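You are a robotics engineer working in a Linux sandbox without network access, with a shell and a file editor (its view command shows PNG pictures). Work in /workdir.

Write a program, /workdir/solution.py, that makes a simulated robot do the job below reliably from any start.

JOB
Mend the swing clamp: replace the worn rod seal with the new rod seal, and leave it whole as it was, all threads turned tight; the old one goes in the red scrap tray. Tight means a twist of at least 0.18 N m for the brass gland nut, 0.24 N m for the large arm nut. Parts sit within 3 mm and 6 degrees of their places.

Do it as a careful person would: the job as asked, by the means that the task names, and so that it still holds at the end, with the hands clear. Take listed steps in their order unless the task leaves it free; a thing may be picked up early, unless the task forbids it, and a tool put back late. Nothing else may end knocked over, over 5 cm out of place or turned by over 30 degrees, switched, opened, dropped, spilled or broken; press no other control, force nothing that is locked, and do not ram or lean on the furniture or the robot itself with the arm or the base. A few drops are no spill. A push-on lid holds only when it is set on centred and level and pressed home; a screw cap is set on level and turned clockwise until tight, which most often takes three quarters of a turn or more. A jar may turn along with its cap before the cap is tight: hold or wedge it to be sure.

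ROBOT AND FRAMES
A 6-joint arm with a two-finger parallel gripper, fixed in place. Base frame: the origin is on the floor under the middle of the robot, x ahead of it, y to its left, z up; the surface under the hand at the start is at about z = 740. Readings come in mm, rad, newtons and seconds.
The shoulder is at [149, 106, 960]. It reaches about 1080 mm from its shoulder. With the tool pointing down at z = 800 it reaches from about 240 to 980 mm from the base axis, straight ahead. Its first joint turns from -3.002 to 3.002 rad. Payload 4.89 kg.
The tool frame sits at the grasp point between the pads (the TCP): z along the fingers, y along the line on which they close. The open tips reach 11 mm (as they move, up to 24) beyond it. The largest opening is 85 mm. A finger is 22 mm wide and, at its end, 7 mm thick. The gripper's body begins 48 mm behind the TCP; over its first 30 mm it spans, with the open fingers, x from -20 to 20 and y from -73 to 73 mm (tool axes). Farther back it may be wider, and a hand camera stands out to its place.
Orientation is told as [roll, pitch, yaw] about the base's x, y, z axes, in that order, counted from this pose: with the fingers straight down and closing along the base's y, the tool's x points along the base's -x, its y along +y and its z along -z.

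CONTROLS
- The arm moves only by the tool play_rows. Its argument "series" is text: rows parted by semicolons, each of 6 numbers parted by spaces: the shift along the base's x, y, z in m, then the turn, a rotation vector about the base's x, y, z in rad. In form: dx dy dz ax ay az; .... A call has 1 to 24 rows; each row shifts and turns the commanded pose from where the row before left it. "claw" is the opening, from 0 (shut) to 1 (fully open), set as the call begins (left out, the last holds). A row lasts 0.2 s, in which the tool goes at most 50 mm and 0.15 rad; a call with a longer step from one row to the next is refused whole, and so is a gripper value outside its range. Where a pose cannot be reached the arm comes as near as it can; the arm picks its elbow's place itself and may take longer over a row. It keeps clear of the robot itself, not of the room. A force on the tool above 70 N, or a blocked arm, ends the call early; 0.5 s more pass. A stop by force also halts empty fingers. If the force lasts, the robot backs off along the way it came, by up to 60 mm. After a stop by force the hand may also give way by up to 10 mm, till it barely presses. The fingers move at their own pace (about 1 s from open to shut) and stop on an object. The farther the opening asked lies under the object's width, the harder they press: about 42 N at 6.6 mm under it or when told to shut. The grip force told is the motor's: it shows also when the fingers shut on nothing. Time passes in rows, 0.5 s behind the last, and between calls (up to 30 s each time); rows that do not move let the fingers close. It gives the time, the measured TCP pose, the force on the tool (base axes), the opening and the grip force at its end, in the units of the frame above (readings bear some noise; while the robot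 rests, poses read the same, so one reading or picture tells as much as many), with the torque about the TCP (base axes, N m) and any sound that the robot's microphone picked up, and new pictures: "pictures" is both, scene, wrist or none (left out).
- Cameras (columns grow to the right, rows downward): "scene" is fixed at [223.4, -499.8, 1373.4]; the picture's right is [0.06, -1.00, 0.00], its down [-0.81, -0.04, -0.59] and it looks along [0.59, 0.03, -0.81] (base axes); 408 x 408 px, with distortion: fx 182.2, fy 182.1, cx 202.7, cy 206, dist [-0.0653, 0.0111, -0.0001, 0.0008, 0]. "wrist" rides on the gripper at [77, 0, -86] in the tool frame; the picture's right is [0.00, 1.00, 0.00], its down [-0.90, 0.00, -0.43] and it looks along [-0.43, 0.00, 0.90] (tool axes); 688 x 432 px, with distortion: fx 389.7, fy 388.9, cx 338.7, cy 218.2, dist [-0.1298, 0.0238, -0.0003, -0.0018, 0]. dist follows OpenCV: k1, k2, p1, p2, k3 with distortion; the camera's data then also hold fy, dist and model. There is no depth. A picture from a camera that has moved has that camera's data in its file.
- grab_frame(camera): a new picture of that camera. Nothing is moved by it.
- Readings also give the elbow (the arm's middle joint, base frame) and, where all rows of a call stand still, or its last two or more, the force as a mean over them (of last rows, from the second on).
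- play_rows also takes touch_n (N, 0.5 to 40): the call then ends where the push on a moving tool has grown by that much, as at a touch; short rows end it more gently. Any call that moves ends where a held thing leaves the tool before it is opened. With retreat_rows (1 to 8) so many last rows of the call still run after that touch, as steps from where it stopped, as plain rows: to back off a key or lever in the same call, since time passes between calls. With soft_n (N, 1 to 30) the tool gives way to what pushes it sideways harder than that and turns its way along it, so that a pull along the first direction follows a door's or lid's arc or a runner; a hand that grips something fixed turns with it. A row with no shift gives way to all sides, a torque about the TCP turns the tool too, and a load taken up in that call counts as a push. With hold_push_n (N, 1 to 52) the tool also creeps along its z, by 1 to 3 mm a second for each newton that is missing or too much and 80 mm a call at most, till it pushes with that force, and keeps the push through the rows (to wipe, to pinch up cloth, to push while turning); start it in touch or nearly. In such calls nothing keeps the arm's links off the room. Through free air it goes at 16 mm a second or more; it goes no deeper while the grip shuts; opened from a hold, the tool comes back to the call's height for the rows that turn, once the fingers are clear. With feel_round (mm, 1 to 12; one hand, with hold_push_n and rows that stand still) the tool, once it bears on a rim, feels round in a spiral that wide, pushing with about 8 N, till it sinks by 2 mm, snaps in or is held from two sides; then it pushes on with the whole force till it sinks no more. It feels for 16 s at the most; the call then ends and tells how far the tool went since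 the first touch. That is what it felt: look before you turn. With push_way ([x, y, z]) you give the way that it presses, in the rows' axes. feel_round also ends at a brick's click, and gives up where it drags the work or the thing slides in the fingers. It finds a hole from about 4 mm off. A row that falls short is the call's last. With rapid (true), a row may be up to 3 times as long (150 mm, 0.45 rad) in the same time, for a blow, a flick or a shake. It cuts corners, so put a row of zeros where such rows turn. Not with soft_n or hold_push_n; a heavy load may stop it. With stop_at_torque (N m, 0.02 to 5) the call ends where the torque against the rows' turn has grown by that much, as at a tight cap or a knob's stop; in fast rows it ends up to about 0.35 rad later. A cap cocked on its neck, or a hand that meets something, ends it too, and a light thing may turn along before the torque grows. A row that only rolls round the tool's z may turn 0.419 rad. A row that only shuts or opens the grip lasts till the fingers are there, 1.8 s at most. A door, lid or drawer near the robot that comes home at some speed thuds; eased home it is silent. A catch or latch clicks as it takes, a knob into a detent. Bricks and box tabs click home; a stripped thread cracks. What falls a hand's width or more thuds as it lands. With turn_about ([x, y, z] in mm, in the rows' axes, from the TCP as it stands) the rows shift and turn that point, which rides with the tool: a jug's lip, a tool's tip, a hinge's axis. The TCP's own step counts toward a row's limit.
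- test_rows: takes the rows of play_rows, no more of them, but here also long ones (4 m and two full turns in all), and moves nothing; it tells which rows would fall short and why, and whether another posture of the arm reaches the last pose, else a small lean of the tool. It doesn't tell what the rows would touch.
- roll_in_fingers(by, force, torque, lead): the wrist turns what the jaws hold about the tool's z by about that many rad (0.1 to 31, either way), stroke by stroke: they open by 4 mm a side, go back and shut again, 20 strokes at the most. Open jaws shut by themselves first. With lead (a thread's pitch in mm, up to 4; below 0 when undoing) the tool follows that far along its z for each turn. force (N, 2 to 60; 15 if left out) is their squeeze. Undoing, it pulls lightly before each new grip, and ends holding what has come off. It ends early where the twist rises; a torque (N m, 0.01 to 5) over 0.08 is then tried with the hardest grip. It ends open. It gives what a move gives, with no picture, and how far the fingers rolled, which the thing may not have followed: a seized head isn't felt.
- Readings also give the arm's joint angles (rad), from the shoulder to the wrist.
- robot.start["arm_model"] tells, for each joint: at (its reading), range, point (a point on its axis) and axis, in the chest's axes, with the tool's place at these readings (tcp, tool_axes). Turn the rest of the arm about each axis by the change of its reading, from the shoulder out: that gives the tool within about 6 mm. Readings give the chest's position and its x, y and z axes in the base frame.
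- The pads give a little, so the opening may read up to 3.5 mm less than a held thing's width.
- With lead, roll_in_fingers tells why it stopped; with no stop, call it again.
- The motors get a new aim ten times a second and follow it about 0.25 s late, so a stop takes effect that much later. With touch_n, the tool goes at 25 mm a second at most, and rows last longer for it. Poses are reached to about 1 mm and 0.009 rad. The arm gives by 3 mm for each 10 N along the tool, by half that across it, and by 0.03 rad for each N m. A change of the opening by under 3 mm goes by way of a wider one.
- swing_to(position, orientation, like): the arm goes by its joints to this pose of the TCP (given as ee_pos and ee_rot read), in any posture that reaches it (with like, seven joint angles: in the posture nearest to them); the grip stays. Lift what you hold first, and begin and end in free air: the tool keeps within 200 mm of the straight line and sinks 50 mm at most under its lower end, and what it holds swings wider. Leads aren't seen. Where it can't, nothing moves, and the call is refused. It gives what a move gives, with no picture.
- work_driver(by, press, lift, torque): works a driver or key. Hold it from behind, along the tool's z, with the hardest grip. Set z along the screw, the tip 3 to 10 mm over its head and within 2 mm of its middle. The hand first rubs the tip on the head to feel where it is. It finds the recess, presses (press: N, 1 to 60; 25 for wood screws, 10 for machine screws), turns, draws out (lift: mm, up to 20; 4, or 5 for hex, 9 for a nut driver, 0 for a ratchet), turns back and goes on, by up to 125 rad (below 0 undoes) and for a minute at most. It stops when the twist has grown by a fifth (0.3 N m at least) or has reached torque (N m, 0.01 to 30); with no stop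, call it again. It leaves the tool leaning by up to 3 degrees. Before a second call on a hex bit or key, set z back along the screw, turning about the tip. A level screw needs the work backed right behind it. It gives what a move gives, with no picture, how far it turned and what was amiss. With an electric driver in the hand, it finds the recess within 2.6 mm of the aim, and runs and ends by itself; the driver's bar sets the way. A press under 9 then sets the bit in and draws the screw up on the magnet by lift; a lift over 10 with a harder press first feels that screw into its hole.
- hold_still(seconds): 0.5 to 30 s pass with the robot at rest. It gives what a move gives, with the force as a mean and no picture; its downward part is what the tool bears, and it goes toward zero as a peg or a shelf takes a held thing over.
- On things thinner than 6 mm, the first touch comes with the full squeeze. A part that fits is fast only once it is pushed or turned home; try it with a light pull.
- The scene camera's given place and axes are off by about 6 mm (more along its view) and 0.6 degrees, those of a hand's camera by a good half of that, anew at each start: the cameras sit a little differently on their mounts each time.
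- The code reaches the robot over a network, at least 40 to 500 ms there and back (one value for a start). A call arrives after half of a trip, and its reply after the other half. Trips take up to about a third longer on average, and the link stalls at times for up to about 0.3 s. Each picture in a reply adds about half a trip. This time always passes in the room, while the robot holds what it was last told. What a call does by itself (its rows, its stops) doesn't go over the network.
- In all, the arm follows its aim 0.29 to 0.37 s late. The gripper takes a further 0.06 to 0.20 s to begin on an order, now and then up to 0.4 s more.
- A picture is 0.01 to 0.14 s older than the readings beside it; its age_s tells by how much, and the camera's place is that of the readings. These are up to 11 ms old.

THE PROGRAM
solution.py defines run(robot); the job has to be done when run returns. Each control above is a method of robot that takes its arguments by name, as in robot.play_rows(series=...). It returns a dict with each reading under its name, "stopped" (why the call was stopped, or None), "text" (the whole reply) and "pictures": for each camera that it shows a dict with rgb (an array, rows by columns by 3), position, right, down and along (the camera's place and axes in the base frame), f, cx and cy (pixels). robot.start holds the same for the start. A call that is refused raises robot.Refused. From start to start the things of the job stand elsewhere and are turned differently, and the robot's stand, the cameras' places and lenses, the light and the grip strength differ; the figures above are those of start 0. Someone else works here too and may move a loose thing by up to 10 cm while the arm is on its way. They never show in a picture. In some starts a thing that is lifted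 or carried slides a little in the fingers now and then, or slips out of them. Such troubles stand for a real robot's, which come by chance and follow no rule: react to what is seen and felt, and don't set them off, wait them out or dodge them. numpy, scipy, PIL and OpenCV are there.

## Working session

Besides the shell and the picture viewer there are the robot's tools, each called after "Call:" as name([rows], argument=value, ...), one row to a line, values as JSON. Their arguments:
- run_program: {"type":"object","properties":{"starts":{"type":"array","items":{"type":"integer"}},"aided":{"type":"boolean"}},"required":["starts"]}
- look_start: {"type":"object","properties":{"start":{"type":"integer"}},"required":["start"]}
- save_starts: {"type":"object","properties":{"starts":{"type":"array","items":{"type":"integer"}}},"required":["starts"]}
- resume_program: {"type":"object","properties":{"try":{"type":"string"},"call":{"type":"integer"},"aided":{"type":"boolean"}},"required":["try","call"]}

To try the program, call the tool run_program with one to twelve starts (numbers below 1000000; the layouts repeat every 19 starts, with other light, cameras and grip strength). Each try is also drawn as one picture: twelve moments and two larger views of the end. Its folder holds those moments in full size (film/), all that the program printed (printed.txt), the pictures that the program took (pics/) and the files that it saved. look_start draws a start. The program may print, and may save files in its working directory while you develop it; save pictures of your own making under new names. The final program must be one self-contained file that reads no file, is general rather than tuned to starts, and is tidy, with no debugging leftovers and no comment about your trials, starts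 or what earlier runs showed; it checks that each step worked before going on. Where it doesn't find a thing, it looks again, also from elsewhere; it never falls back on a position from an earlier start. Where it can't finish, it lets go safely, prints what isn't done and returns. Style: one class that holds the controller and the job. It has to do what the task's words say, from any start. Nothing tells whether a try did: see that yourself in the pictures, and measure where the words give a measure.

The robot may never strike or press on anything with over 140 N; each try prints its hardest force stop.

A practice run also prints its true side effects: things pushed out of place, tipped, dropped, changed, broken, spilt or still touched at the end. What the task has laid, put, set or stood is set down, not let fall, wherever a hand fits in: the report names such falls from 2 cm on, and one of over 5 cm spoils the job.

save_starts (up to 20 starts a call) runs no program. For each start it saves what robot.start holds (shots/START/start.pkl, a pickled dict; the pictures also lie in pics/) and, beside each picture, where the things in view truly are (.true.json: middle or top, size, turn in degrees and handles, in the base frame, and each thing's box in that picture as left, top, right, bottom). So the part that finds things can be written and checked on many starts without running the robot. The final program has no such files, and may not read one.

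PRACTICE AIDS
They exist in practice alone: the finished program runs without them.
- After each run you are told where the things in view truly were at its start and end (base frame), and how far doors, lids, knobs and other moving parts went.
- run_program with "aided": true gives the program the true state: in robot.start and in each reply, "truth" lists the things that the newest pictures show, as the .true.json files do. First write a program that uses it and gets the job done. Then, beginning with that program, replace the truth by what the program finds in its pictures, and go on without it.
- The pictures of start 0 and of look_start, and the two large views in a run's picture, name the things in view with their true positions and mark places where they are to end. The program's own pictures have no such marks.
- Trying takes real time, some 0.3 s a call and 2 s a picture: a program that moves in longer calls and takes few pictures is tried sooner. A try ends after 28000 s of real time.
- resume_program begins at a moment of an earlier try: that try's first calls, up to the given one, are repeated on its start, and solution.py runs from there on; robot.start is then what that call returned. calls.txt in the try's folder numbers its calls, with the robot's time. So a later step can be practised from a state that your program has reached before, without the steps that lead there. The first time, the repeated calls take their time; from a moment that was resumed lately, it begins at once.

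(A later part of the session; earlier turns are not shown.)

View /workdir/pics/m.png

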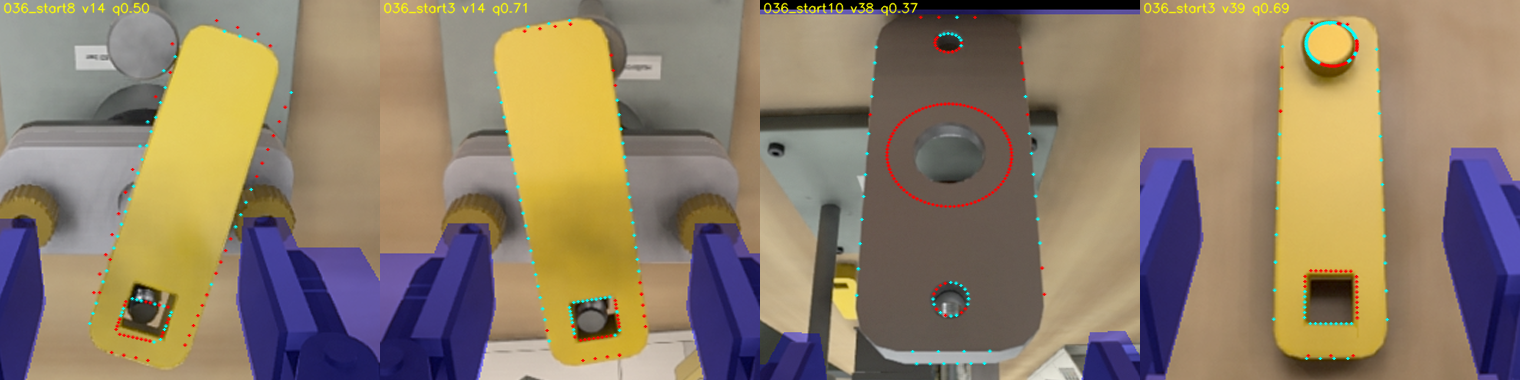

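```bash
cd /workdir; ls; ls dev; wc -l dev/main.py; ls -d /workdir/* | head -80
```

```text
dev
pics
runs
shots
solution.py
start0
base.py
cal.pkl
col.py
collect.py
crop.py
cs.py
dbg.py
e1.py
e10.py
e11.py
e12.py
e13.py
e14.py
e15.py
e2.py
e3.py
e4.py
e5.py
e6.py
e7.py
e8.py
e9.py
foot.py
geo.py
geofit.py
geofit2.py
geofit3.py
hyp.py
kin.py
main.py
main_v1.py
main_v2.py
main_v3.py
main_v4.py
main_v5.py
main_v6.py
main_v7.py
maps.py
margins.py
mont.py
mv.py
off.py
off0.npy
parks.py
refit.py
rehold.py
respot.py
rz.py
show.py
showfit.py
showhold.py
slips.py
t1.py
t2.py
t3.py
t_mark.py
t_rank.py
t_under.py
tones.py
tt.py
tune.py
wrap.py
wrap_drop.py
wrap_drop2.py
wrap_flip.py
1339 dev/main.py
/workdir/dev
/workdir/pics
/workdir/runs
/workdir/shots
/workdir/solution.py
/workdir/start0
```

```bash
cd /workdir; sed -n 1,480p dev/main.py
```

```text
"""Mends the swing clamp: takes it apart, swaps the rod seal and builds it up again.

Lengths are in mm, angles in rad, and poses are 4 x 4 matrices. The hand frame sits at the
grasp point, with z pointing away from the fingertips and the camera on its -x side. The
clamp frame sits on the table under the rod, with the clamp arm pointing along its -x.
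"""
from itertools import chain, product
from types import SimpleNamespace

import cv2
import numpy as np
from numpy.linalg import inv, norm
from scipy.spatial.transform import Rotation

QUARTER = np.pi / 2
TURN = 2 * np.pi


# ---------------------------------------------------------------------------- geometry

def frame(position=(0, 0, 0), yaw=0.0, pitch=0.0, roll=0.0):
    pose = np.eye(4)
    pose[:3, :3] = Rotation.from_euler('xyz', [roll, pitch, yaw]).as_matrix()
    pose[:3, 3] = position
    return pose


def angles(pose):
    """Roll, pitch and yaw of a pose."""
    return np.arctan2([pose[2, 1], -pose[2, 0], pose[1, 0]],
                      [pose[2, 2], np.hypot(pose[0, 0], pose[1, 0]), pose[0, 0]])


def raised(pose, height):
    return frame((0, 0, height)) @ pose


def swung(pose, pivot, rotation):
    """The pose turned about a point by a rotation vector."""
    turn = np.eye(4)
    turn[:3, :3] = Rotation.from_rotvec(rotation).as_matrix()
    return frame(pivot) @ turn @ frame(-np.asarray(pivot)) @ pose


def nudged(pose, axes, steps):
    """The pose moved by shifts and rotation vectors (..., 6) that are given in these axes."""
    steps = np.asarray(steps, float)
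    turns = Rotation.from_rotvec(steps[..., 3:] @ axes.T).as_matrix()
    poses = np.broadcast_to(pose, steps.shape[:-1] + (4, 4)).copy()
    poses[..., :3, :3] = turns @ pose[:3, :3]
    poses[..., :3, 3] += steps[..., :3] @ axes.T
    return poses


def difference(goal, start):
    """Shift and rotation vector, in base axes, that lead from one pose to another."""
    turn = Rotation.from_matrix(goal[:3, :3] @ start[:3, :3].T).as_rotvec()
    return np.r_[goal[:3, 3] - start[:3, 3], turn]


def between(start, goal, step, turn):
    """Poses from start to goal; the yaw never wraps, so the wrist keeps within its range."""
    ends = [np.r_[pose[:3, 3], angles(pose)[::-1]] for pose in (start, goal)]
    span = ends[1] - ends[0]
    count = max(1, int(np.ceil(max(norm(span[:3]) / step, np.abs(span[3:]).sum() / turn))))
    return [frame(at[:3], *at[3:]) for at in np.linspace(*ends, count + 1)[1:]]


def place(pose, points):
    """Points taken from the frame of a pose, or of each in a stack of poses, to its parent."""
    if pose.ndim == 2:
        return np.asarray(points, float) @ pose[:3, :3].T + pose[:3, 3]
    return points @ pose[:, :3, :3].transpose(0, 2, 1) + pose[:, None, :3, 3]


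def plan_distance(solid, x, y):
    """Signed distance from the rounded rectangle that is the ground plan of a solid."""
    middle_x, middle_y, half_x, half_y, corner = solid[:5]
    out_x = np.abs(x - middle_x) - half_x + corner
    out_y = np.abs(y - middle_y) - half_y + corner
    outside = np.hypot(np.maximum(out_x, 0), np.maximum(out_y, 0))
    return outside + np.minimum(np.maximum(out_x, out_y), 0) - corner


def solid_distance(solid, points):
    height = np.maximum(points[..., 2] - solid[6], solid[5] - points[..., 2])
    sideways = plan_distance(solid, points[..., 0], points[..., 1])
    return np.hypot(np.maximum(sideways, 0), np.maximum(height, 0))


def is_hidden(points, eye, solids):
    """Which points lie behind one of the solids as seen from the eye."""
    hidden = np.zeros(len(points), bool)
    rays = eye - points
    for solid in solids:
        levels = (np.array([solid[5] + 0.3, solid[6] - 1.2]) - points[:, 2:]) / rays[:, 2:]
        enter, leave = np.maximum(levels.min(1), 0), np.minimum(levels.max(1), 1)
        along = np.linspace(enter, leave, 16)
        depth = plan_distance(solid, points[:, 0] + along * rays[:, 0],
                              points[:, 1] + along * rays[:, 1])
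        hidden |= (leave > enter) & (depth.min(0) < -0.6)
    return hidden


def drum(x, y, radius, bottom, top):
    """A round solid. A solid is (x, y, half x, half y, corner radius, bottom, top)."""
    return x, y, radius, radius, radius, bottom, top


def ring(x, y, radius, z, count=32):
    """A round edge: rows of a point and its tangent."""
    around = np.arange(count) * TURN / count
    cos, sin, ones = np.cos(around), np.sin(around), np.ones(count)
    return np.c_[x + radius * cos, y + radius * sin, z * ones, -sin, cos, 0 * ones]


def border(x, y, half_x, half_y, corner, z, step=4.0):
    """The straight edges of a rounded rectangle: rows of a point and its tangent."""
    def ticks(half):
        return np.linspace(-half, half, int(2 * half / step) + 2)
    rows = [(x + at, y + side * half_y, z, 1, 0, 0)
            for side in (-1, 1) for at in ticks(half_x - corner)]
    rows += [(x + side * half_x, y + at, z, 0, 1, 0)
             for side in (-1, 1) for at in ticks(half_y - corner)]
    return np.array(rows, float)


def flanks(solid, eye, count=6):
    """The two upright outlines of a drum as seen from the eye."""
    x, y, radius, _, _, bottom, top = solid
    towards = np.arctan2(eye[1] - y, eye[0] - x)
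    aside = np.arccos(min(1.0, radius / np.hypot(eye[0] - x, eye[1] - y)))
    return np.array([(x + radius * np.cos(angle), y + radius * np.sin(angle), z, 0, 0, 1)
                     for angle in (towards - aside, towards + aside)
                     for z in np.linspace(bottom + 2, top - 2, count)])


def shape(solids, edges=(), drums=()):
    """Solids hide and obstruct; edges and the flanks of the drums are looked for in pictures."""
    return SimpleNamespace(solids=list(solids), drums=list(drums),
                           edges=np.vstack([np.zeros((0, 6)), *edges]))


def stance(form, tilt):
    """How a round shape that is tipped by this angle touches the ground below its middle."""
    lowest = min(z * np.cos(tilt) - solid[2] * abs(np.sin(tilt))
                 for solid in form.solids for z in solid[5:])
    return frame((-form.solids[0][6] / 2 * np.sin(tilt), 0, -lowest), pitch=tilt)


def box_of(form):
    """The middle of a shape, with x along its length, and half its length, width and height."""
    x, _, half_x, half_y, _, _, top = form.solids[0]
    return (frame((x, 0, top / 2), QUARTER * (half_y > half_x)),
            max(half_x, half_y), min(half_x, half_y), top / 2)


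def faces_of(form):
    """How a flat shape touches the ground below its middle: on its ends, back and sides."""
    middle, long, wide, high = box_of(form)
    return [frame((0, 0, height), 0, pitch, roll) @ inv(middle) for height, pitch, roll in (
        (long, QUARTER, 0), (long, -QUARTER, 0), (high, 0, np.pi),
        (wide, 0, QUARTER), (wide, 0, -QUARTER))]


def tilt_of(pose):
    return np.arccos(np.clip(pose[2, 2], -1, 1))


def patches_of(colour, x, half_x, half_y, z):
    """Weighted colour patches that respond to a blot of this size with nothing like it around.

    A patch is (colour, weight, x, y, half x, half y, z).
    """
    near, far = (half_x + 6) * (half_y + 6), (half_x + 16) * (half_y + 16)
    return [(colour, 1.0, x, 0, 0.9 * half_x, 0.9 * half_y, z),
            (colour, near / (far - near), x, 0, half_x + 6, half_y + 6, z),
            (colour, -far / (far - near), x, 0, half_x + 16, half_y + 16, z)]


# ---------------------------------------------------------------------------- the things

STUD_Y = 46.0
POST = drum(-72, 0, 6, 14, 108)
BODY = shape(
    [(-22.7, 0, 72, 74.5, 2, 0, 10), drum(0, 0, 30, 10, 54), (0, 0, 24.5, 59.5, 12, 54, 66),
     (40, 0, 14, 22, 0, 20, 36), POST, drum(-72, 0, 11, 108, 120), drum(0, 0, 10, 66, 127),
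     (0, 0, 6, 6, 1, 127, 141), drum(0, 0, 5, 141, 154),
     drum(0, STUD_Y, 4, 66, 93.5), drum(0, -STUD_Y, 4, 66, 93.5)],
    [border(-22.7, 0, 71.9, 74.5, 5, 9.7), border(-43, 0, 6.1, 35.1, 2, 10)], [POST])
SEAL = shape(
    [drum(0, 0, 18, 0, 18)],
    [ring(0, 0, 18, z, 40) for z in (3.2, 5.1, 12.8, 14.7)]
    + [ring(0, 0, 17, 18, 48), ring(0, 0, 11.05, 18, 40)], [drum(0, 0, 18, 0, 18)])
PLATE = shape(
    [(0, 0, 25, 60, 12, 0, 18)],
    [border(0, 0, 24.7, 59.7, 15, 17.7), border(0, 0, 24.7, 59.7, 15, 0.5, 8),
     ring(0, 0, 11.1, 18), ring(0, 0, 18.6, 0, 96)]
    + [ring(0, y, radius, z, 20) for y in (STUD_Y, -STUD_Y) for radius, z in ((4.6, 0), (5, 18))])
ARM = shape(
    [(-35, 0, 50, 15, 8, 0, 16), drum(-72, 0, 7.6, -8, 0)],
    [border(-35, 0, 49.7, 14.7, 9, 15.6), border(-35, 0, 49.7, 14.7, 9, 0.5, 8),
     ring(-72, 0, 7.6, -8, 96)] + [border(0, 0, 6.8, 6.8, 1.5, z, 1.5) for z in (0, 16)])
GLAND_NUT = shape(
    [drum(0, 0, 11.8, 5, 18), drum(0, 0, 7, 0, 5)],
    [ring(0, 0, 10.8, 18), ring(0, 0, 11.5, 5.2), ring(0, 0, 4.7, 18, 24),
     ring(0, 0, 7, 0, 24), ring(0, 0, 4.7, 0, 24)], [drum(0, 0, 11.65, 4, 18)])
ARM_NUT = shape(
    [drum(0, 0, 15.8, 5, 20), drum(0, 0, 10, 0, 5)],
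    [ring(0, 0, 14.75, 20), ring(0, 0, 15.5, 5.2), ring(0, 0, 5.62, 20, 24),
     ring(0, 0, 10, 0, 24), ring(0, 0, 5.62, 0, 24)], [drum(0, 0, 15.7, 4, 20)])
TRAY = shape([(side * 49, 0, 2, 65, 0, 0, 30) for side in (-1, 1)]
             + [(0, side * 64, 50, 2, 0, 0, 30) for side in (-1, 1)])
TRAY_FLOOR = 4.0
TRAY_PATCHES = patches_of('red', 0, 50, 65, 20)
CLAMP_PATCHES = patches_of('yellow', -35, 50, 15, 140) + [
    ('dark', 0.3, 0, 0, 10, 10, 160), ('wood', 0.4, -125, 0, 15, 70, 0),
    ('grey', 0.3, -65, 50, 22, 18, 10), ('grey', 0.3, -65, -50, 22, 18, 10)]

TABLE_GUESS = 740.0     # the table's height until it has been measured
TRANSIT = 202.0         # the grasp point travels this high over the table, clear of the clamp
HEADROOM = 165.0        # and what the hand holds at least this high
YAW_RANGE = (-2.8, 2.1)
PITCH_RANGE = (-0.55, 0.8)
STEEPEST = 1.2          # how far the hand may lean on a part that stands on its end
TIPPED = 0.5            # a part that leans by more than this does not stand upright
THREAD_TURNS = 6.0
SNUG = 0.12             # the twist, in N m, at which a nut has met its seat
MAP_CELL, MAP_HALF = 4.0, 440.0
EDGE_CONTRAST = 0.015
ATTEMPTS = 8


class ClampMender:
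    """The controller of arm, gripper and cameras, and the job that is done with them."""

    def __init__(self, robot):
        self.robot = robot
        self.state = robot.start
        self.aim = self.hand
        self.setbacks = (RuntimeError, robot.Refused)
        self.nominal_mount = inv(self.hand) @ self.given_camera(robot.start['pictures']['wrist'])
        self.mount = self.nominal_mount
        self.table = TABLE_GUESS
        self.clamp = self.tray = self.held = self.in_hand = None
        self.free = np.zeros((int(2 * MAP_HALF / MAP_CELL) + 1,) * 2, np.uint8)
        self.blocked, self.gripped = [], 0.0

        sideways = (-QUARTER, QUARTER)
        nut_holds = [frame((0, 0, 27), yaw) for yaw in sideways]
        seal_holds = [frame(yaw=yaw) @ frame((-7, 0, 33.6), pitch=-np.pi / 6) for yaw in sideways]
        self.arm_nut = self.part(
            'large arm nut', ARM_NUT, 'dark', (0, 0, 143), [frame((0, 0, 27), -0.3)],
            width=(28, 33.5), opening=45, hover=30, tilts=(0.87, QUARTER, np.pi),
            lead=1.5, stroke=3 * QUARTER, twist=0.24)
        self.gland_nuts = [self.part(
            'brass gland nut', GLAND_NUT, 'brass', (0, side * STUD_Y, 84), nut_holds,
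            width=(20.5, 25.5), opening=34, hover=23, tilts=(1.01, QUARTER, np.pi),
            lead=1.25, stroke=QUARTER, twist=0.18) for side in (1, -1)]
        self.arm = self.part(
            'clamp arm', ARM, 'yellow', (0, 0, 127),
            [frame((-35, 0, 25), yaw) for yaw in (0, np.pi)], width=(28, 32.5), opening=46,
            hover=48, symmetry=1, rest=frame((0, 0, 1.3), pitch=0.104))
        self.plate = self.part(
            'gland plate', PLATE, 'steel', (0, 0, 66),
            [frame(yaw=yaw) @ frame((-35, 0, 23.5)) for yaw in sideways],
            width=(47.5, 52.5), opening=62, hover=102, symmetry=2)
        self.worn_seal, self.new_seal = [self.part(
            name, SEAL, colour, (0, 0, 60), seal_holds,
            width=(32, 38), opening=46, hover=106, tilts=(QUARTER,))
            for name, colour in (('worn rod seal', 'brown'), ('new rod seal', 'green'))]
        self.stack = [self.plate, *self.gland_nuts, self.arm, self.arm_nut]
        self.parts = [self.worn_seal, self.new_seal, *self.stack]

    @staticmethod
    def part(name, form, colour, seat, holds, **details):
        """A part of the clamp.

        seat: its place in the clamp frame; holds: hand poses, in its frame, that fit in there;
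        width: what the grip may read on it; hover: how far above its seat it is free;
        rest: how it lies on the table; symmetry: in how many turns it counts as the same;
        tilts: at which a round part may lie after a fall; lead, stroke and twist: for nuts only.
        """
        x, _, half_x, half_y, _, _, top = form.solids[0]
        known = dict(name=name, shape=form, colour=colour, seat=frame(seat), holds=holds,
                     patches=patches_of(colour, x, half_x, half_y, top / 2),
                     round=half_x == half_y, symmetry=24, rest=frame(), lead=None,
                     pose=None, fallen=False)
        return SimpleNamespace(**{**known, **details})

    # ------------------------------------------------------------------------ moving

    @property
    def hand(self):
        return frame(self.state['ee_pos'], *self.state['ee_rot'][::-1])

    @property
    def width(self):
        return self.state['grip_width']

    @property
    def pull(self):
        """The downward force on the tool."""
        return -self.state.get('mean force', self.state['wrist_force'])[2]

    def series(self, poses):
        rows = [difference(goal, start) for start, goal in zip([self.aim, *poses], poses)]
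        return '; '.join(' '.join(f'{value:.7f}' for value in np.r_[row[:3] / 1000, row[3:]])
                         for row in rows)

    def follow(self, poses, opening=None, **options):
        """Plays one row for each pose. Tells whether the hand got to the last without a stop."""
        if opening is not None:
            options['claw'] = min(1.0, opening / 85)
        for first in range(0, len(poses), 24):
            start, some = self.aim, poses[first:first + 24]
            self.state = self.robot.play_rows(series=self.series(some), **options)
            self.aim = some[-1]
            stopped = self.state['stopped']
            if stopped and 'touch_n' in options:
                way = difference(self.aim, start)[:3]
                short = difference(self.hand, self.aim)[:3] @ way / max(way @ way, 1e-9)
                self.aim = frame(way * short) @ self.aim
            elif stopped or 'hold_push_n' in options:
                self.aim = self.hand
            if self.held and self.width < self.gripped - 7:
                lost, self.held = self.held, None
                lost.pose, lost.fallen = self.hand @ self.in_hand, True
                raise RuntimeError(f'the {lost.name} slipped out of the fingers')
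            if stopped:
                return False
        return True

    def move(self, goal, step=40.0, rest=0, **options):
        return self.follow(between(self.aim, goal, step, 0.14) + [goal] * rest, **options)

    def feel_to(self, goal, force=4.0, step=4.0):
        """Moves slowly until the goal or a touch. Returns how far above the goal it ended."""
        self.move(goal, step, touch_n=force)
        return self.hand[2, 3] - goal[2, 3]

    def settle(self):
        """Takes out what is left between the aim and the measured pose."""
        goal = self.aim
        for _ in range(2):
            error = difference(goal, self.hand)
            if norm(error[:3]) < 1.4 and norm(error[3:]) < 0.012:
                return
            self.aim = self.hand
            if not self.move(goal, rest=2):
                raise RuntimeError('the hand is blocked')

    def from_shoulder(self, pose):
        """The level way from the robot's shoulder to a pose."""
        return (pose[..., :3, 3] - self.robot.start['arm_model']['point'][0]) * [1, 1, 0]

    def outward(self, pose):
        return self.from_shoulder(pose) / norm(self.from_shoulder(pose))

    @staticmethod
    def can_turn_to(pose, spare=0.0):
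        return YAW_RANGE[0] + spare <= angles(pose)[2] <= YAW_RANGE[1] - spare

    def can_reach(self, pose):
        if not self.can_turn_to(pose):
            return False
        beyond = frame(3 * self.outward(pose)) @ pose
        reply = self.robot.test_rows(series=self.series(between(self.aim, beyond, 500, 1.0)))
        return 'would fall short' not in reply

    def within_reach(self, pose, pivot=None):
        """The pose, leaned towards the robot about the pivot as far as its reach asks for."""
        pivot = pose[:3, 3] if pivot is None else pivot
        for lean in (0.0, 0.12, 0.25, 0.4, 0.55):
            leaned = swung(pose, pivot, lean * np.cross(self.outward(pose), [0, 0, 1]))
            if self.can_reach(leaned):
                return leaned
        raise RuntimeError('a place is out of reach')

    def overhead(self, pose):
        """The way point at travelling height over a pose; none if it is high enough itself."""
        missing = self.table + TRANSIT - pose[2, 3]
        if self.held:
            lowest = place(pose @ self.in_hand, self.held.shape.edges[:, :3])[:, 2].min()
            missing = max(missing, self.table + HEADROOM - lowest)
        return [self.within_reach(raised(pose, missing))] if missing > 12 else []

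    def travel(self, goal, opening=None, wary=False):
        """Goes up, across and down to a goal in free air; if wary, it feels its way down."""
        way = []
        if norm(difference(goal, self.aim)[[0, 1, 3, 4, 5]] * [1, 1, 60, 60, 60]) > 12:
            way = self.overhead(self.aim) + self.overhead(goal)
        descent = dict(step=5, touch_n=8) if wary else dict(step=25)
        if not (all(self.move(point, opening=opening) for point in way)
                and self.move(goal, rest=2, opening=opening, **descent)):
            raise RuntimeError('the hand was stopped on its way')
        self.settle()

    def spin(self, axis, angle, lead=0.0, step=0.13):
        """Poses that screw the hand about the upright axis through a point."""
        turns = np.linspace(0, angle, int(np.ceil(abs(angle) / step)) + 1)[1:]
        return [raised(swung(self.aim, axis, (0, 0, turn)), lead * turn / TURN) for turn in turns]

    def grip(self, part, width=None):
        least, most = width or part.width
        self.follow([self.aim], opening=0)
        if not least <= self.width <= most:
            self.follow([self.aim], opening=part.opening)
            raise RuntimeError(f'the fingers did not close on the {part.name}')

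    def take(self, part):
        """Notes that the part, which is gripped, goes with the hand from now on."""
        self.held, self.in_hand, part.pose = part, inv(self.hand) @ part.pose, None
        self.in_hand[1, 3] = -self.in_hand[1, 2] * box_of(part.shape)[3]
        self.gripped = self.width

    def release(self):
        part, self.held = self.held, None
        part.pose = self.hand @ self.in_hand
        self.follow([self.aim], opening=part.opening)

    def lift(self, height):
        """Draws the hand straight up, giving way where what it holds binds."""
        top = self.aim[2, 3] + height
        for _ in range(4):
            if self.move(raised(self.aim, top - self.aim[2, 3]), 5, touch_n=15):
                return
            self.aim = self.hand
        raise RuntimeError('the hand cannot be drawn up')

    # ------------------------------------------------------------------------ pictures

    @staticmethod
    def given_camera(picture):
        axes = np.array([picture['right'], picture['down'], picture['along']]).T
        pose = frame(picture['position'])
        pose[:3, :3] = Rotation.from_matrix(axes).as_matrix()
        return pose

    @staticmethod
    def colour_masks(rgb):
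        """Colour classes, judged against the wood of the table so that a cast cancels out."""
        level = np.log(cv2.GaussianBlur(rgb.astype(np.float32), (0, 0), 0.9) + 6)
        tones = np.dstack([np.diff(level, axis=2), level[..., 1]])
        woody = (np.abs(tones[..., 0] + 0.21) < 0.14) & (np.abs(tones[..., 1] + 0.36) < 0.2)
        woody &= tones[..., 2] > 4
        wood = np.median(tones[woody], axis=0) if woody.sum() > 500 else [-0.2, -0.35, 4.9]
        green, blue, light = np.moveaxis(tones - wood, 2, 0)
        grey = (blue > 0.16) & (np.abs(green - 0.19) < 0.16)
        masks = dict(
            wood=(np.abs(green) < 0.1) & (np.abs(blue) < 0.14) & (light > -1.1),
            grey=grey, steel=grey & (light > -0.85), dark=(blue > 0.12) & (light < -0.55),
            yellow=(blue < -0.7) & (np.abs(green) < 0.3), green=green > 0.36,
            red=(green < -0.25) & (green - blue < -0.45),
            brass=(blue < -0.18) & (np.abs(green) < 0.3),
            brown=(green < -0.07) & (np.abs(blue) < 0.15) & (np.abs(light + 0.75) < 0.65))
        return {name: mask.astype(np.float32) for name, mask in masks.items()}

    def read(self, picture, hand=None):
        """A picture prepared for searching. The hand's camera rides on its calibrated mount."""
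        rgb = np.asarray(picture['rgb'])
        view = SimpleNamespace(
            hand=hand, camera=self.given_camera(picture) if hand is None else hand @ self.mount,
            focus=np.array([picture['f'], picture.get('fy', picture['f'])]),
            middle=np.array([picture['cx'], picture['cy']]), dist=picture.get('dist', [0] * 5),
            shade=cv2.GaussianBlur(np.sqrt(rgb.astype(np.float32) / 255), (0, 0), 0.6),
            colours=self.colour_masks(rgb), clear=np.zeros(rgb.shape[:2], np.float32))
        view.clear[4:-4, 4:-4] = 1
        if hand is not None:
            self.blank(view, view.clear, self.finger_solids(self.width), hand)
            for mask in view.colours.values():
                mask *= view.clear
        return view

    def look(self):
        """Takes a picture with the hand's camera and notes where the table is free."""
        self.follow([self.aim], pictures='wrist')
        picture = self.state['pictures']['wrist']
        hand = self.given_camera(picture) @ inv(self.nominal_mount)
        hand[:3, 3] = self.state['ee_pos']
```

```bash
cd /workdir; sed -n 480,920p dev/main.py
```

```text
        hand[:3, 3] = self.state['ee_pos']
        view = self.read(picture, hand)
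        if self.clamp is not None:
            self.update_map(view)
        return view

    def look_at(self, target, distance, yaw=0.0, lean=0.0):
        """Looks at a point from travelling height or above, over the fingertips."""
        pose = frame(yaw=np.clip((yaw + np.pi) % TURN - np.pi, -2.6, 1.9), pitch=-lean)
        ray = pose[:3, :3] @ [np.sin(0.27), 0, -np.cos(0.27)]
        pose[:3, 3] = target - pose[:3, :3] @ self.mount[:3, 3]
        pose[:3, 3] -= ray * max(distance, (pose[2, 3] - self.table - TRANSIT) / ray[2])
        pose = self.within_reach(pose, target)
        self.travel(raised(pose, max(0.0, self.table + TRANSIT - pose[2, 3])), opening=85)
        return self.look()

    @staticmethod
    def project(view, points, camera=None):
        camera = view.camera if camera is None else camera
        local = (points - camera[:3, 3]) @ camera[:3, :3]
        depth = np.maximum(local[..., 2], 1.0)
        x, y = np.clip(local[..., 0] / depth, -2, 2), np.clip(local[..., 1] / depth, -2, 2)
        k1, k2, p1, p2, k3 = view.dist
        square = x * x + y * y
        gain = 1 + square * (k1 + square * (k2 + square * k3))
        bent = np.stack([x * gain + 2 * p1 * x * y + p2 * (square + 2 * x * x),
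                         y * gain + 2 * p2 * x * y + p1 * (square + 2 * y * y)], axis=-1)
        return view.middle + view.focus * bent

    @staticmethod
    def sample(image, pixels, method=cv2.INTER_LINEAR):
        grid = pixels.reshape(-1, pixels.shape[-2], 2).astype(np.float32)
        return cv2.remap(image, grid, None, method).reshape(pixels.shape[:-1] + image.shape[2:])

    @staticmethod
    def fingertip(opening):
        """How far the tips reach beyond the grasp point."""
        return np.interp(opening, [24, 36, 50, 65, 85], [24, 23.1, 20.8, 17.5, 11])

    def finger_solids(self, opening):
        tip, gap = -self.fingertip(opening), opening / 2
        return [solid for side in (-1, 1) for solid in (
            (0, side * (gap + 4.5), 11.5, 4.5, 0, tip - 0.5, tip + 38),
            (0, side * (gap + 13), 14, 7, 0, tip + 16, tip + 38),
            (0, side * (gap + 40), 20, 37, 0, tip + 36, 48))]

    def blank(self, view, image, solids, pose, margin=0.0):
        """Sets to zero what the solids cover in an image."""
        for x, y, half_x, half_y, _, bottom, top in solids:
            corners = np.array(list(product((-1, 0, 1), repeat=3))) * (
                np.array([half_x, half_y, (top - bottom) / 2]) + margin)
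            pixels = self.project(view, place(pose, corners + [x, y, (top + bottom) / 2]))
            cv2.fillConvexPoly(image, cv2.convexHull(np.round(pixels).astype(np.int32)), 0)

    def things(self, but=None):
        """Shape and pose of all that is known to stand on the table."""
        known = [(BODY, self.clamp), (TRAY, self.tray)]
        known += [(part.shape, part.pose) for part in self.parts if part is not but]
        return [(form, pose) for form, pose in known if pose is not None]

    def colour_peaks(self, view, patches, centre, radius, cell, yaws, count):
        """The best matches of colour patches on the table: (score, pose), best first."""
        ticks = np.arange(-radius, radius + cell, cell)
        grid = np.stack(np.meshgrid(ticks, ticks, [0.0], indexing='ij'), axis=-1)[:, :, 0]
        peaks = []
        for yaw in yaws:
            origin, score = frame((*centre[:2], self.table), yaw), 0
            for colour, weight, x, y, half_x, half_y, z in patches:
                pixels = self.project(view, place(origin, grid + [x, y, z]))
                size = [2 * int(half / cell) + 1 for half in (half_y, half_x)]
                score = score + weight * cv2.blur(self.sample(view.colours[colour], pixels), size)
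            for _ in range(count):
                best = np.unravel_index(np.argmax(score), score.shape)
                peaks.append((score[best], origin @ frame(grid[best])))
                score[norm(grid - grid[best], axis=2) < 20] = -np.inf
        kept = []
        for score, pose in sorted(peaks, key=lambda peak: -peak[0]):
            if all(norm(pose[:2, 3] - other[:2, 3]) > 20 for _, other in kept):
                kept.append((score, pose))
        return kept[:count]

    def visible_edges(self, view, form, pose, others):
        """The edge points of a shape that show, with their pixels and normals in the picture."""
        eye = view.camera[:3, 3]
        edges = np.vstack([form.edges] + [flanks(solid, place(inv(pose), eye))
                                          for solid in form.drums])
        points = place(pose, edges[:, :3])
        pixels = self.project(view, points)
        along = self.project(view, place(pose, edges[:, :3] + 0.1 * edges[:, 3:])) - pixels
        normals = along[:, ::-1] * [-1, 1] / np.maximum(norm(along, axis=1, keepdims=True), 1e-9)
        shown = self.sample(view.clear, pixels) > 0.99
        for other, at in [(form, pose), *others]:
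            shown &= ~is_hidden(place(inv(at), points), place(inv(at), eye), other.solids)
        return edges[shown, :3], pixels[shown], normals[shown]

    def scan(self, view, form, pose, others, axes, ranges):
        """Of the poses on a grid around this one, the one whose edges have most contrast."""
        points, _, normals = self.visible_edges(view, form, pose, others)
        if len(points) < 10:
            return pose
        soft = cv2.GaussianBlur(view.shade, (0, 0), 1.0)
        poses = nudged(pose, axes, list(product(*ranges)))
        pixels = self.project(view, place(poses, points))
        contrast = norm(self.sample(soft, pixels + normals) - self.sample(soft, pixels - normals),
                        axis=2)
        return poses[np.argmax(np.sqrt(contrast).mean(axis=1))]

    def nearest_edges(self, view, pixels, normals, reach):
        """Along each normal, the offset of the best edge within reach, and its contrast."""
        offsets = np.arange(-reach - 1, reach + 1.01, 0.5)
        line = pixels[:, None] + offsets[:, None] * normals[:, None]
        aside = (normals[:, ::-1] * [-1, 1])[:, None]
        profile = np.mean([self.sample(view.shade, line + shift * aside, cv2.INTER_CUBIC)
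                           for shift in (-1, 0, 1)], axis=0)
        slope = norm(profile[:, 2:] - profile[:, :-2], axis=2)
        before, here, after = slope[:, :-2], slope[:, 1:-1], slope[:, 2:]
        peaks = here * (here >= before) * (here >= after)
        best = np.arange(len(pixels)), np.argmax(peaks * np.exp(-(offsets[2:-2] / reach) ** 2), 1)
        fine = 0.25 * (before - after) / np.minimum(before - 2 * here + after, -1e-6)
        return offsets[2:-2][best[1]] + np.clip(fine[best], -0.5, 0.5), peaks[best]

    def fit(self, views, form, pose, others, axes, spread, reaches=(3, 2.5, 2, 2)):
        """Fits the edges of a shape to pictures.

        spread says how far the pose may shift and turn in the given axes; six more values let
        the camera move on its mount. Returns the pose, the share of edge points that were
        found in place, and the change of the mount.
        """
        spread = np.r_[spread, np.zeros(12 - len(spread))]
        free, values, quality = np.flatnonzero(spread), np.zeros(12), 0.0
        cameras = [view.camera for view in views]

        def unpack(scaled):
            steps = scaled * spread
            return nudged(pose, axes, steps[:6]), nudged(np.eye(4), np.eye(3), steps[6:])

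        def misfit(scaled):
            at, change = unpack(scaled)
            return np.concatenate([
                ((self.project(view, place(at, points), camera @ change) - found) * normals).sum(1)
                for view, camera, points, found, normals in matches])

        for reach in reaches:
            at, change = unpack(values)
            matches, shown = [], 0
            for view, camera in zip(views, cameras):
                view.camera = camera @ change
                points, pixels, normals = self.visible_edges(view, form, at, others)
                if len(points):
                    offsets, contrast = self.nearest_edges(view, pixels, normals, reach)
                    good, shown = contrast > EDGE_CONTRAST, shown + len(points)
                    found = pixels + offsets[:, None] * normals
                    matches.append((view, camera, points[good], found[good], normals[good]))
            if sum(len(match[2]) for match in matches) < 15:
                return pose, 0.0, np.eye(4)
            error = left = misfit(values)
            slopes = np.array([(misfit(values + 0.01 * np.eye(12)[index]) - error) / 0.01
                               for index in free]).T
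            for _ in range(12):
                weighted = slopes.T / (1 + (left / max(0.4, reach / 5)) ** 2)
                step = -np.linalg.solve(weighted @ slopes + np.eye(len(free)),
                                        weighted @ error + values[free])
                left = error + slopes @ step
            values[free] += step
            quality = np.sum(np.abs(left) < 1.0) / max(shown, 40)
        at, change = unpack(values)
        return at, quality, change

    # ------------------------------------------------------------------------ finding things

    def find_clamp(self):
        """Finds the clamp, and calibrates the hand's camera on it from several sides."""
        solids, edges, drums = list(BODY.solids), [BODY.edges], list(BODY.drums)
        for part in self.stack:
            x, y, z = part.seat[:3, 3]
            offset = np.array([x, y, 0, 0, 0, z, z])
            solids += [solid + offset for solid in part.shape.solids]
            drums += [solid + offset for solid in part.shape.drums]
            edges.append(part.shape.edges + [x, y, z, 0, 0, 0])
        whole = shape(solids, edges, drums)
        yaws = np.arange(0, TURN, TURN / 36)
        scene = self.read(self.robot.start['pictures']['scene'])
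        places = [pose[:2, 3] for _, pose in
                  self.colour_peaks(scene, CLAMP_PATCHES, (700, 0), 750, 6.0, yaws, 3)]
        places += list(product((750, 500), (0, -350, 350)))
        for x, y in places:
            try:
                view = self.look_at(np.array([x, y, self.table + 60]), 420)
            except RuntimeError:
                continue
            score, pose = self.colour_peaks(view, CLAMP_PATCHES, (x, y), 360, 3.0, yaws, 1)[0]
            if score > 1.2 and self.calibrate(whole, view, pose):
                for part in (self.worn_seal, *self.stack):
                    part.pose = self.clamp @ part.seat
                return
        raise RuntimeError('the clamp was not found')

    def calibrate(self, whole, view, pose):
        shifts = np.arange(-9, 9.1, 1.5)
        pose = self.scan(view, whole, pose, [], np.eye(3), [
            shifts, shifts, (-10, 0, 10), [0], [0], np.arange(-0.12, 0.13, 0.03)])
        pose, quality, _ = self.fit([view], whole, pose, [], np.eye(3), (5, 5, 10, 0, 0, 0.05))
        if quality < 0.4:
            return False
        views = []
        for yaw, lean in ((0, 0.55), (-1.2, 0.3), (-2.3, 0), (0, 0), (1.0, 0.45), (1.8, 0)):
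            views.append(self.look_at(place(pose, (-20, 0, 65)), 260, angles(pose)[2] + yaw, lean))
        pose, quality, change = self.fit(
            views, whole, pose, [], np.eye(3), (5, 5, 8, 0, 0, 0.03, 4, 4, 7, 0.01, 0.01, 0.01),
            reaches=(14, 12, 10, 8, 6, 5, 4, 3, 3, 2.5, 2, 2))
        if quality < 0.5:
            return False
        self.clamp, self.table, self.mount = pose, pose[2, 3], self.mount @ change
        return True

    def survey(self):
        """Yields wide views of the table around the clamp."""
        ahead = self.outward(self.clamp)
        heading = np.arctan2(ahead[1], ahead[0]) / 4
        for x, y, yaw in ((-110, 0, 0), (-50, 150, -QUARTER), (-50, -150, QUARTER),
                          (-120, 230, 0), (-120, -230, 0), (90, 0, 0)):
            target = place(frame(self.clamp[:3, 3], heading), (x, y, 0))
            yield self.look_at(target, 410, heading + yaw)

    def update_map(self, view):
        """Marks the cells of the table that this view shows as bare wood or as taken."""
        known = view.clear.copy()
        self.blank(view, known, BODY.solids[1:], self.clamp, 3)
        if self.held:
            self.blank(view, known, self.held.shape.solids, view.hand @ self.in_hand, 7)
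        ticks = np.arange(len(self.free)) * MAP_CELL - MAP_HALF
        cells = np.stack(np.meshgrid(ticks, ticks, [0.0], indexing='ij'), axis=-1)[:, :, 0]
        cells += self.clamp[:3, 3]
        pixels = self.project(view, cells)
        rays = view.camera[:3, 3] - cells
        seen = (self.sample(known, pixels) > 0.99) & (norm(rays, axis=2) < 1.5 * rays[..., 2])
        wood = cv2.medianBlur(view.colours['wood'], 3)
        self.free[seen] = self.sample(wood, pixels)[seen] > 0.5

    def depth_in(self, region, points):
        """How far the points are, in plan, inside a region of the map."""
        distance = cv2.distanceTransform(region, cv2.DIST_L2, 5) * MAP_CELL
        cells = (points[..., :2] - self.clamp[:2, 3] + MAP_HALF) / MAP_CELL
        return self.sample(distance, cells[..., ::-1])

    def table_top(self):
        """The region of the map that the largest stretch of bare table spans."""
        bare = cv2.morphologyEx(self.free, cv2.MORPH_OPEN, np.ones((5, 5), np.uint8))
        outlines, _ = cv2.findContours(bare, cv2.RETR_EXTERNAL, cv2.CHAIN_APPROX_SIMPLE)
        if outlines:
            hull = cv2.convexHull(max(outlines, key=cv2.contourArea))
            bare = cv2.fillConvexPoly(np.zeros_like(bare), hull, 1)
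        return bare

    def spot_tray(self, view, centre, radius):
        score, pose = self.colour_peaks(view, TRAY_PATCHES, centre, radius, 3.0,
                                        np.arange(-QUARTER, QUARTER, np.pi / 24), 1)[0]
        if score > 0.7:
            self.tray = pose
        return score > 0.7

    def colour_share(self, view, colour, points, pose, others):
        """Of these edge points at a pose, the share of those in sight that have the colour."""
        _, pixels, _ = self.visible_edges(view, shape([], [points]), pose, others)
        return self.sample(view.colours[colour], pixels).mean() if len(pixels) else 0.0

    def shows_colour(self, view, part, pose, others):
        x, _, half_x, half_y, _, _, top = part.shape.solids[0]
        face = ring(x, 0, 0.76 * min(half_x, half_y), top if tilt_of(pose) < TIPPED else top / 2)
        return self.colour_share(view, part.colour, face, pose, others)

    def match_lying(self, views, part, pose, spread):
        """Fits a part that lies within the spread of this pose. Returns quality and pose."""
        view, others, shifts = views[0], self.things(but=part), np.linspace(-spread, spread, 15)
        swivel = spread / 60 if not part.round else spread / 25 * (abs(pose[2, 2]) < 0.9)
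        pose = self.scan(view, part.shape, pose, others, np.eye(3), [
            shifts, shifts, [0], [0], [0], np.unique(np.linspace(-swivel, swivel, 9))])
        freedom = (3, 3, 0.2 + part.fallen, 0, 0, 0.05 if swivel else 0)
        pose, quality, _ = self.fit(views, part.shape, pose, others, np.eye(3), freedom)
        if part.fallen and not part.round and 0.25 < quality < 0.8:
            leaning, better, _ = self.fit(views, part.shape, pose, others, np.eye(3),
                                          (3, 3, 4, 0.1, 0.1, 0.05), (6, 5, 4, 3, 3, 2.5, 2, 2))
            if better > quality + 0.05:
                pose, quality = leaning, better
        if place(pose, part.shape.edges[:, :3])[:, 2].min() < self.table + 7:
            x, _, half_x, half_y, _, _, top = part.shape.solids[0]
            ground = frame((*place(pose, (x, 0, top / 2))[:2], self.table),
                           0 if part.round else angles(pose)[2])
            around = border(0, 0, half_x + 8, half_y + 8, 6, 0)
            wood = self.colour_share(view, 'wood', around, ground, [(part.shape, pose), *others])
            quality *= min(1.0, 0.2 + wood + 0.3 * part.fallen)
        return quality * min(1.0, 0.6 + 0.5 * self.shows_colour(view, part, pose, others)), pose

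    def ways_to_lie(self, view, part, peak):
        """The poses that a part may have whose colour shows at this place on the table.

        One that has fallen may lie on something higher along the line of sight, or tipped over.
        """
        middle, _, wide, high = box_of(part.shape)
        ground = raised(peak @ middle, -high)
        ray = view.camera[:3, 3] - (peak @ middle)[:3, 3]
        rests, heights = [inv(ground) @ peak @ part.rest], [0]
        if part.fallen and part.round:
            rests += [frame(yaw=yaw) @ stance(part.shape, tilt) for tilt in part.tilts
                      for yaw in np.arange(12 if tilt < np.pi else 1) * TURN / 12]
            for form, pose in self.things(but=part):
                for solid in form.solids:
                    height = pose[2, 3] + solid[6] - self.table
                    under = place(inv(pose), ground[:3, 3] + ray * height / ray[2])
                    if min(solid[2:4]) > 12 and plan_distance(solid, *under[:2]) < 0:
                        heights.append(height)
        elif part.fallen:
            _, _, back, *sides = faces_of(part.shape)
            rests.append(back)
            heights += [6, 15]
        places = [(frame(ray * z / ray[2]), rest) for z in heights for rest in rests]
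        if part.fallen and not part.round:
            places += [(frame(ray * [1, 1, 0] * (wide - high) * share / ray[2]), side)
                       for side in sides for share in (1, 2)]
        turns = (0, np.pi) if part.symmetry == 1 else (0,)
        return [at @ ground @ frame(yaw=turn) @ rest for at, rest in places for turn in turns]

    def spot(self, views, part, centre, radius):
        """Looks in views of one place for a loose part; of two alike, for the nearer."""
        yaws = [0] if part.round else np.arange(0, np.pi, np.pi / 18)
        twins = [other.pose for other in self.parts
                 if other is not part and other.name == part.name and other.pose is not None]
        peaks = self.colour_peaks(views[0], part.patches, centre, radius, 2.0, yaws, 4)
        guesses = [guess for score, peak in peaks if score > 0.25
                   for guess in self.ways_to_lie(views[0], part, peak)]
        if part.fallen and not part.round:
            middle = box_of(part.shape)[0]
            guesses += [part.pose, part.pose @ middle @ frame(roll=np.pi) @ inv(middle)]
        found = []
        for guess in guesses:
            quality, pose = self.match_lying(views, part, guess, 7)
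            if part.round:
                rank = quality - norm(pose[:2, 3] - centre[:2]) / 600
            else:
                # A flat part on its back shows the outline of an upright one, and more.
                rank = quality + 0.2 * (pose[2, 2] < -0.5)
            if quality > 0.52 and all(norm((pose - twin)[:2, 3]) > 15 for twin in twins):
                found.append((rank, pose))
        if found:
            part.pose = max(found, key=lambda match: match[0])[1]
        return bool(found)

    def confirm(self, part):
        """Looks at a fallen part from three sides, and at the parts that it may have knocked."""
        middle = place(part.pose, (part.shape.solids[0][0], 0, 0))
        try:
            views = [self.look_at(middle, 200, yaw, 0.2) for yaw in (0, -1.3, 1.3)]
        except RuntimeError:
            return False
        for other in self.parts:
            if other is not part and other.pose is not None and other.pose[2, 3] < self.table + 30:
                if norm(other.pose[:3, 3] - middle) < 130:
                    self.spot(views[:1], other, other.pose[:3, 3], 150)
        return self.spot(views, part, middle, 50 if part.round else 150)

    def locate(self, part):
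        """Finds a loose part: where it was last known to be, else all around the clamp."""
        known = part.pose
        last = np.r_[(self.clamp if known is None else known)[:2, 3], self.table]
        for count, view in enumerate(chain([self.look_at(last, 300)], self.survey())):
            if self.spot([view], part, last, 450 if count else 150):
                if not part.fallen or self.confirm(part):
                    return
                part.pose = known
        part.fallen = True
        raise RuntimeError(f'the {part.name} was not found')

    def height_on_seat(self, part, view):
        """How far above its seat the part shows on the clamp; None if it is not there."""
        seat, others = self.clamp @ part.seat, self.things(but=part)
        top = part.hover - 8 if part.fallen else THREAD_TURNS * part.lead + 4 if part.lead else 8
        swivel = 0.0 if part.round else 0.6 if part.fallen else 0.12
        pose = self.scan(view, part.shape, seat, others, np.eye(3), [
            [0], [0], np.arange(-1, top, 0.5), [0], [0], np.arange(-swivel, swivel + 0.01, 0.02)])
        tilt = 0.05 * (swivel > 0.12)
        pose, quality, _ = self.fit([view], part.shape, pose, others, np.eye(3),
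                                    (0.5, 0.5, 3, tilt, tilt, 0.05 * (swivel > 0)))
        if quality + 0.3 * self.shows_colour(view, part, pose, others) < 0.65:
            return None
        part.pose = pose
        return pose[2, 3] - seat[2, 3]

    def measure_hold(self, view):
        """Sees where the held part, which may have slid, sits in the fingers; tells if it did."""
        form, axes, before = self.held.shape, view.hand[:3, :3], view.hand @ self.in_hand
        guesses = [before]
        for span, tilt in ((3, 0.03), (9, 0.15)):
            shifts = np.linspace(-span, span, 19)
            guesses.append(self.scan(view, form, before, [], axes, [
                shifts, (-0.6, 0, 0.6), shifts, [0], np.linspace(-tilt, tilt, 7), [0]]))
        fits = [self.fit([view], form, guess, [], axes, (1, 0.5, 1, 0, 0.02, 0), (4, 3, 2.5, 2, 2))
                for guess in guesses]
        pose, quality, _ = max(fits, key=lambda fit: fit[1] - norm((fit[0] - before)[:3, 3]) / 50)
        if quality > 0.5:
            self.in_hand = inv(view.hand) @ pose
        return quality > 0.5

    # ------------------------------------------------------------------------ handling

    def hand_balls(self, opening):
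        """Centres and radii of balls that make up the hand, its wrist and its camera."""
        tip, gap = -self.fingertip(opening), opening / 2
        balls = [(0, 0, 80, 40), (0, 0, 135, 45), (0, 0, 190, 50), (0, 0, 250, 100)]
        balls += [(-77, y, 92, 28) for y in (-30, 0, 30)]
        for side in (-1, 1):
            balls += [(x, side * (gap + 4), tip + z, 4.5) for x in (-7, 0, 7) for z in (4, 12)]
            balls += [(0, side * (gap + 9), tip + 28, 13), (0, side * (gap + 17), 25, 18),
                      (0, side * (gap / 2 + 32), 48, 22), (0, side * (gap / 2 + 35), 66, 24)]
        return np.array(balls)[:, :3], np.array(balls)[:, 3]

    def distance_to_things(self, points, but):
        return np.min([solid_distance(solid, place(inv(pose), points))
                       for form, pose in self.things(but) for solid in form.solids], axis=0)

    def clearance(self, hands, part):
        """For each hand pose, its gap to the nearest thing and how much it overhangs clutter."""
        centres, radii = self.hand_balls(part.opening)
        centres = place(np.array(hands), centres)
        gap = (self.distance_to_things(centres, part) - radii).min(axis=1)
        overhang = np.clip(radii - self.depth_in(self.free, centres), 0, None) * (
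            centres[..., 2] - radii < self.table + 140)
        return gap, overhang.sum(axis=1)

    def seat_hold(self, part):
        """The hand pose, in the part's frame, with which the arm can work at its seat."""
        swing = part.stroke / 2 if part.lead else 0.0
        for hold in part.holds:
            hand = self.clamp @ part.seat @ hold
            if part is self.arm_nut:
                hand[:3, :3] = hold[:3, :3]
            if self.can_turn_to(hand, swing) and self.can_reach(raised(hand, part.hover)):
                return inv(self.clamp @ part.seat) @ hand
        raise RuntimeError(f'the seat of the {part.name} is out of reach')

    @classmethod
    def makeshift_holds(cls, part, pose):
```

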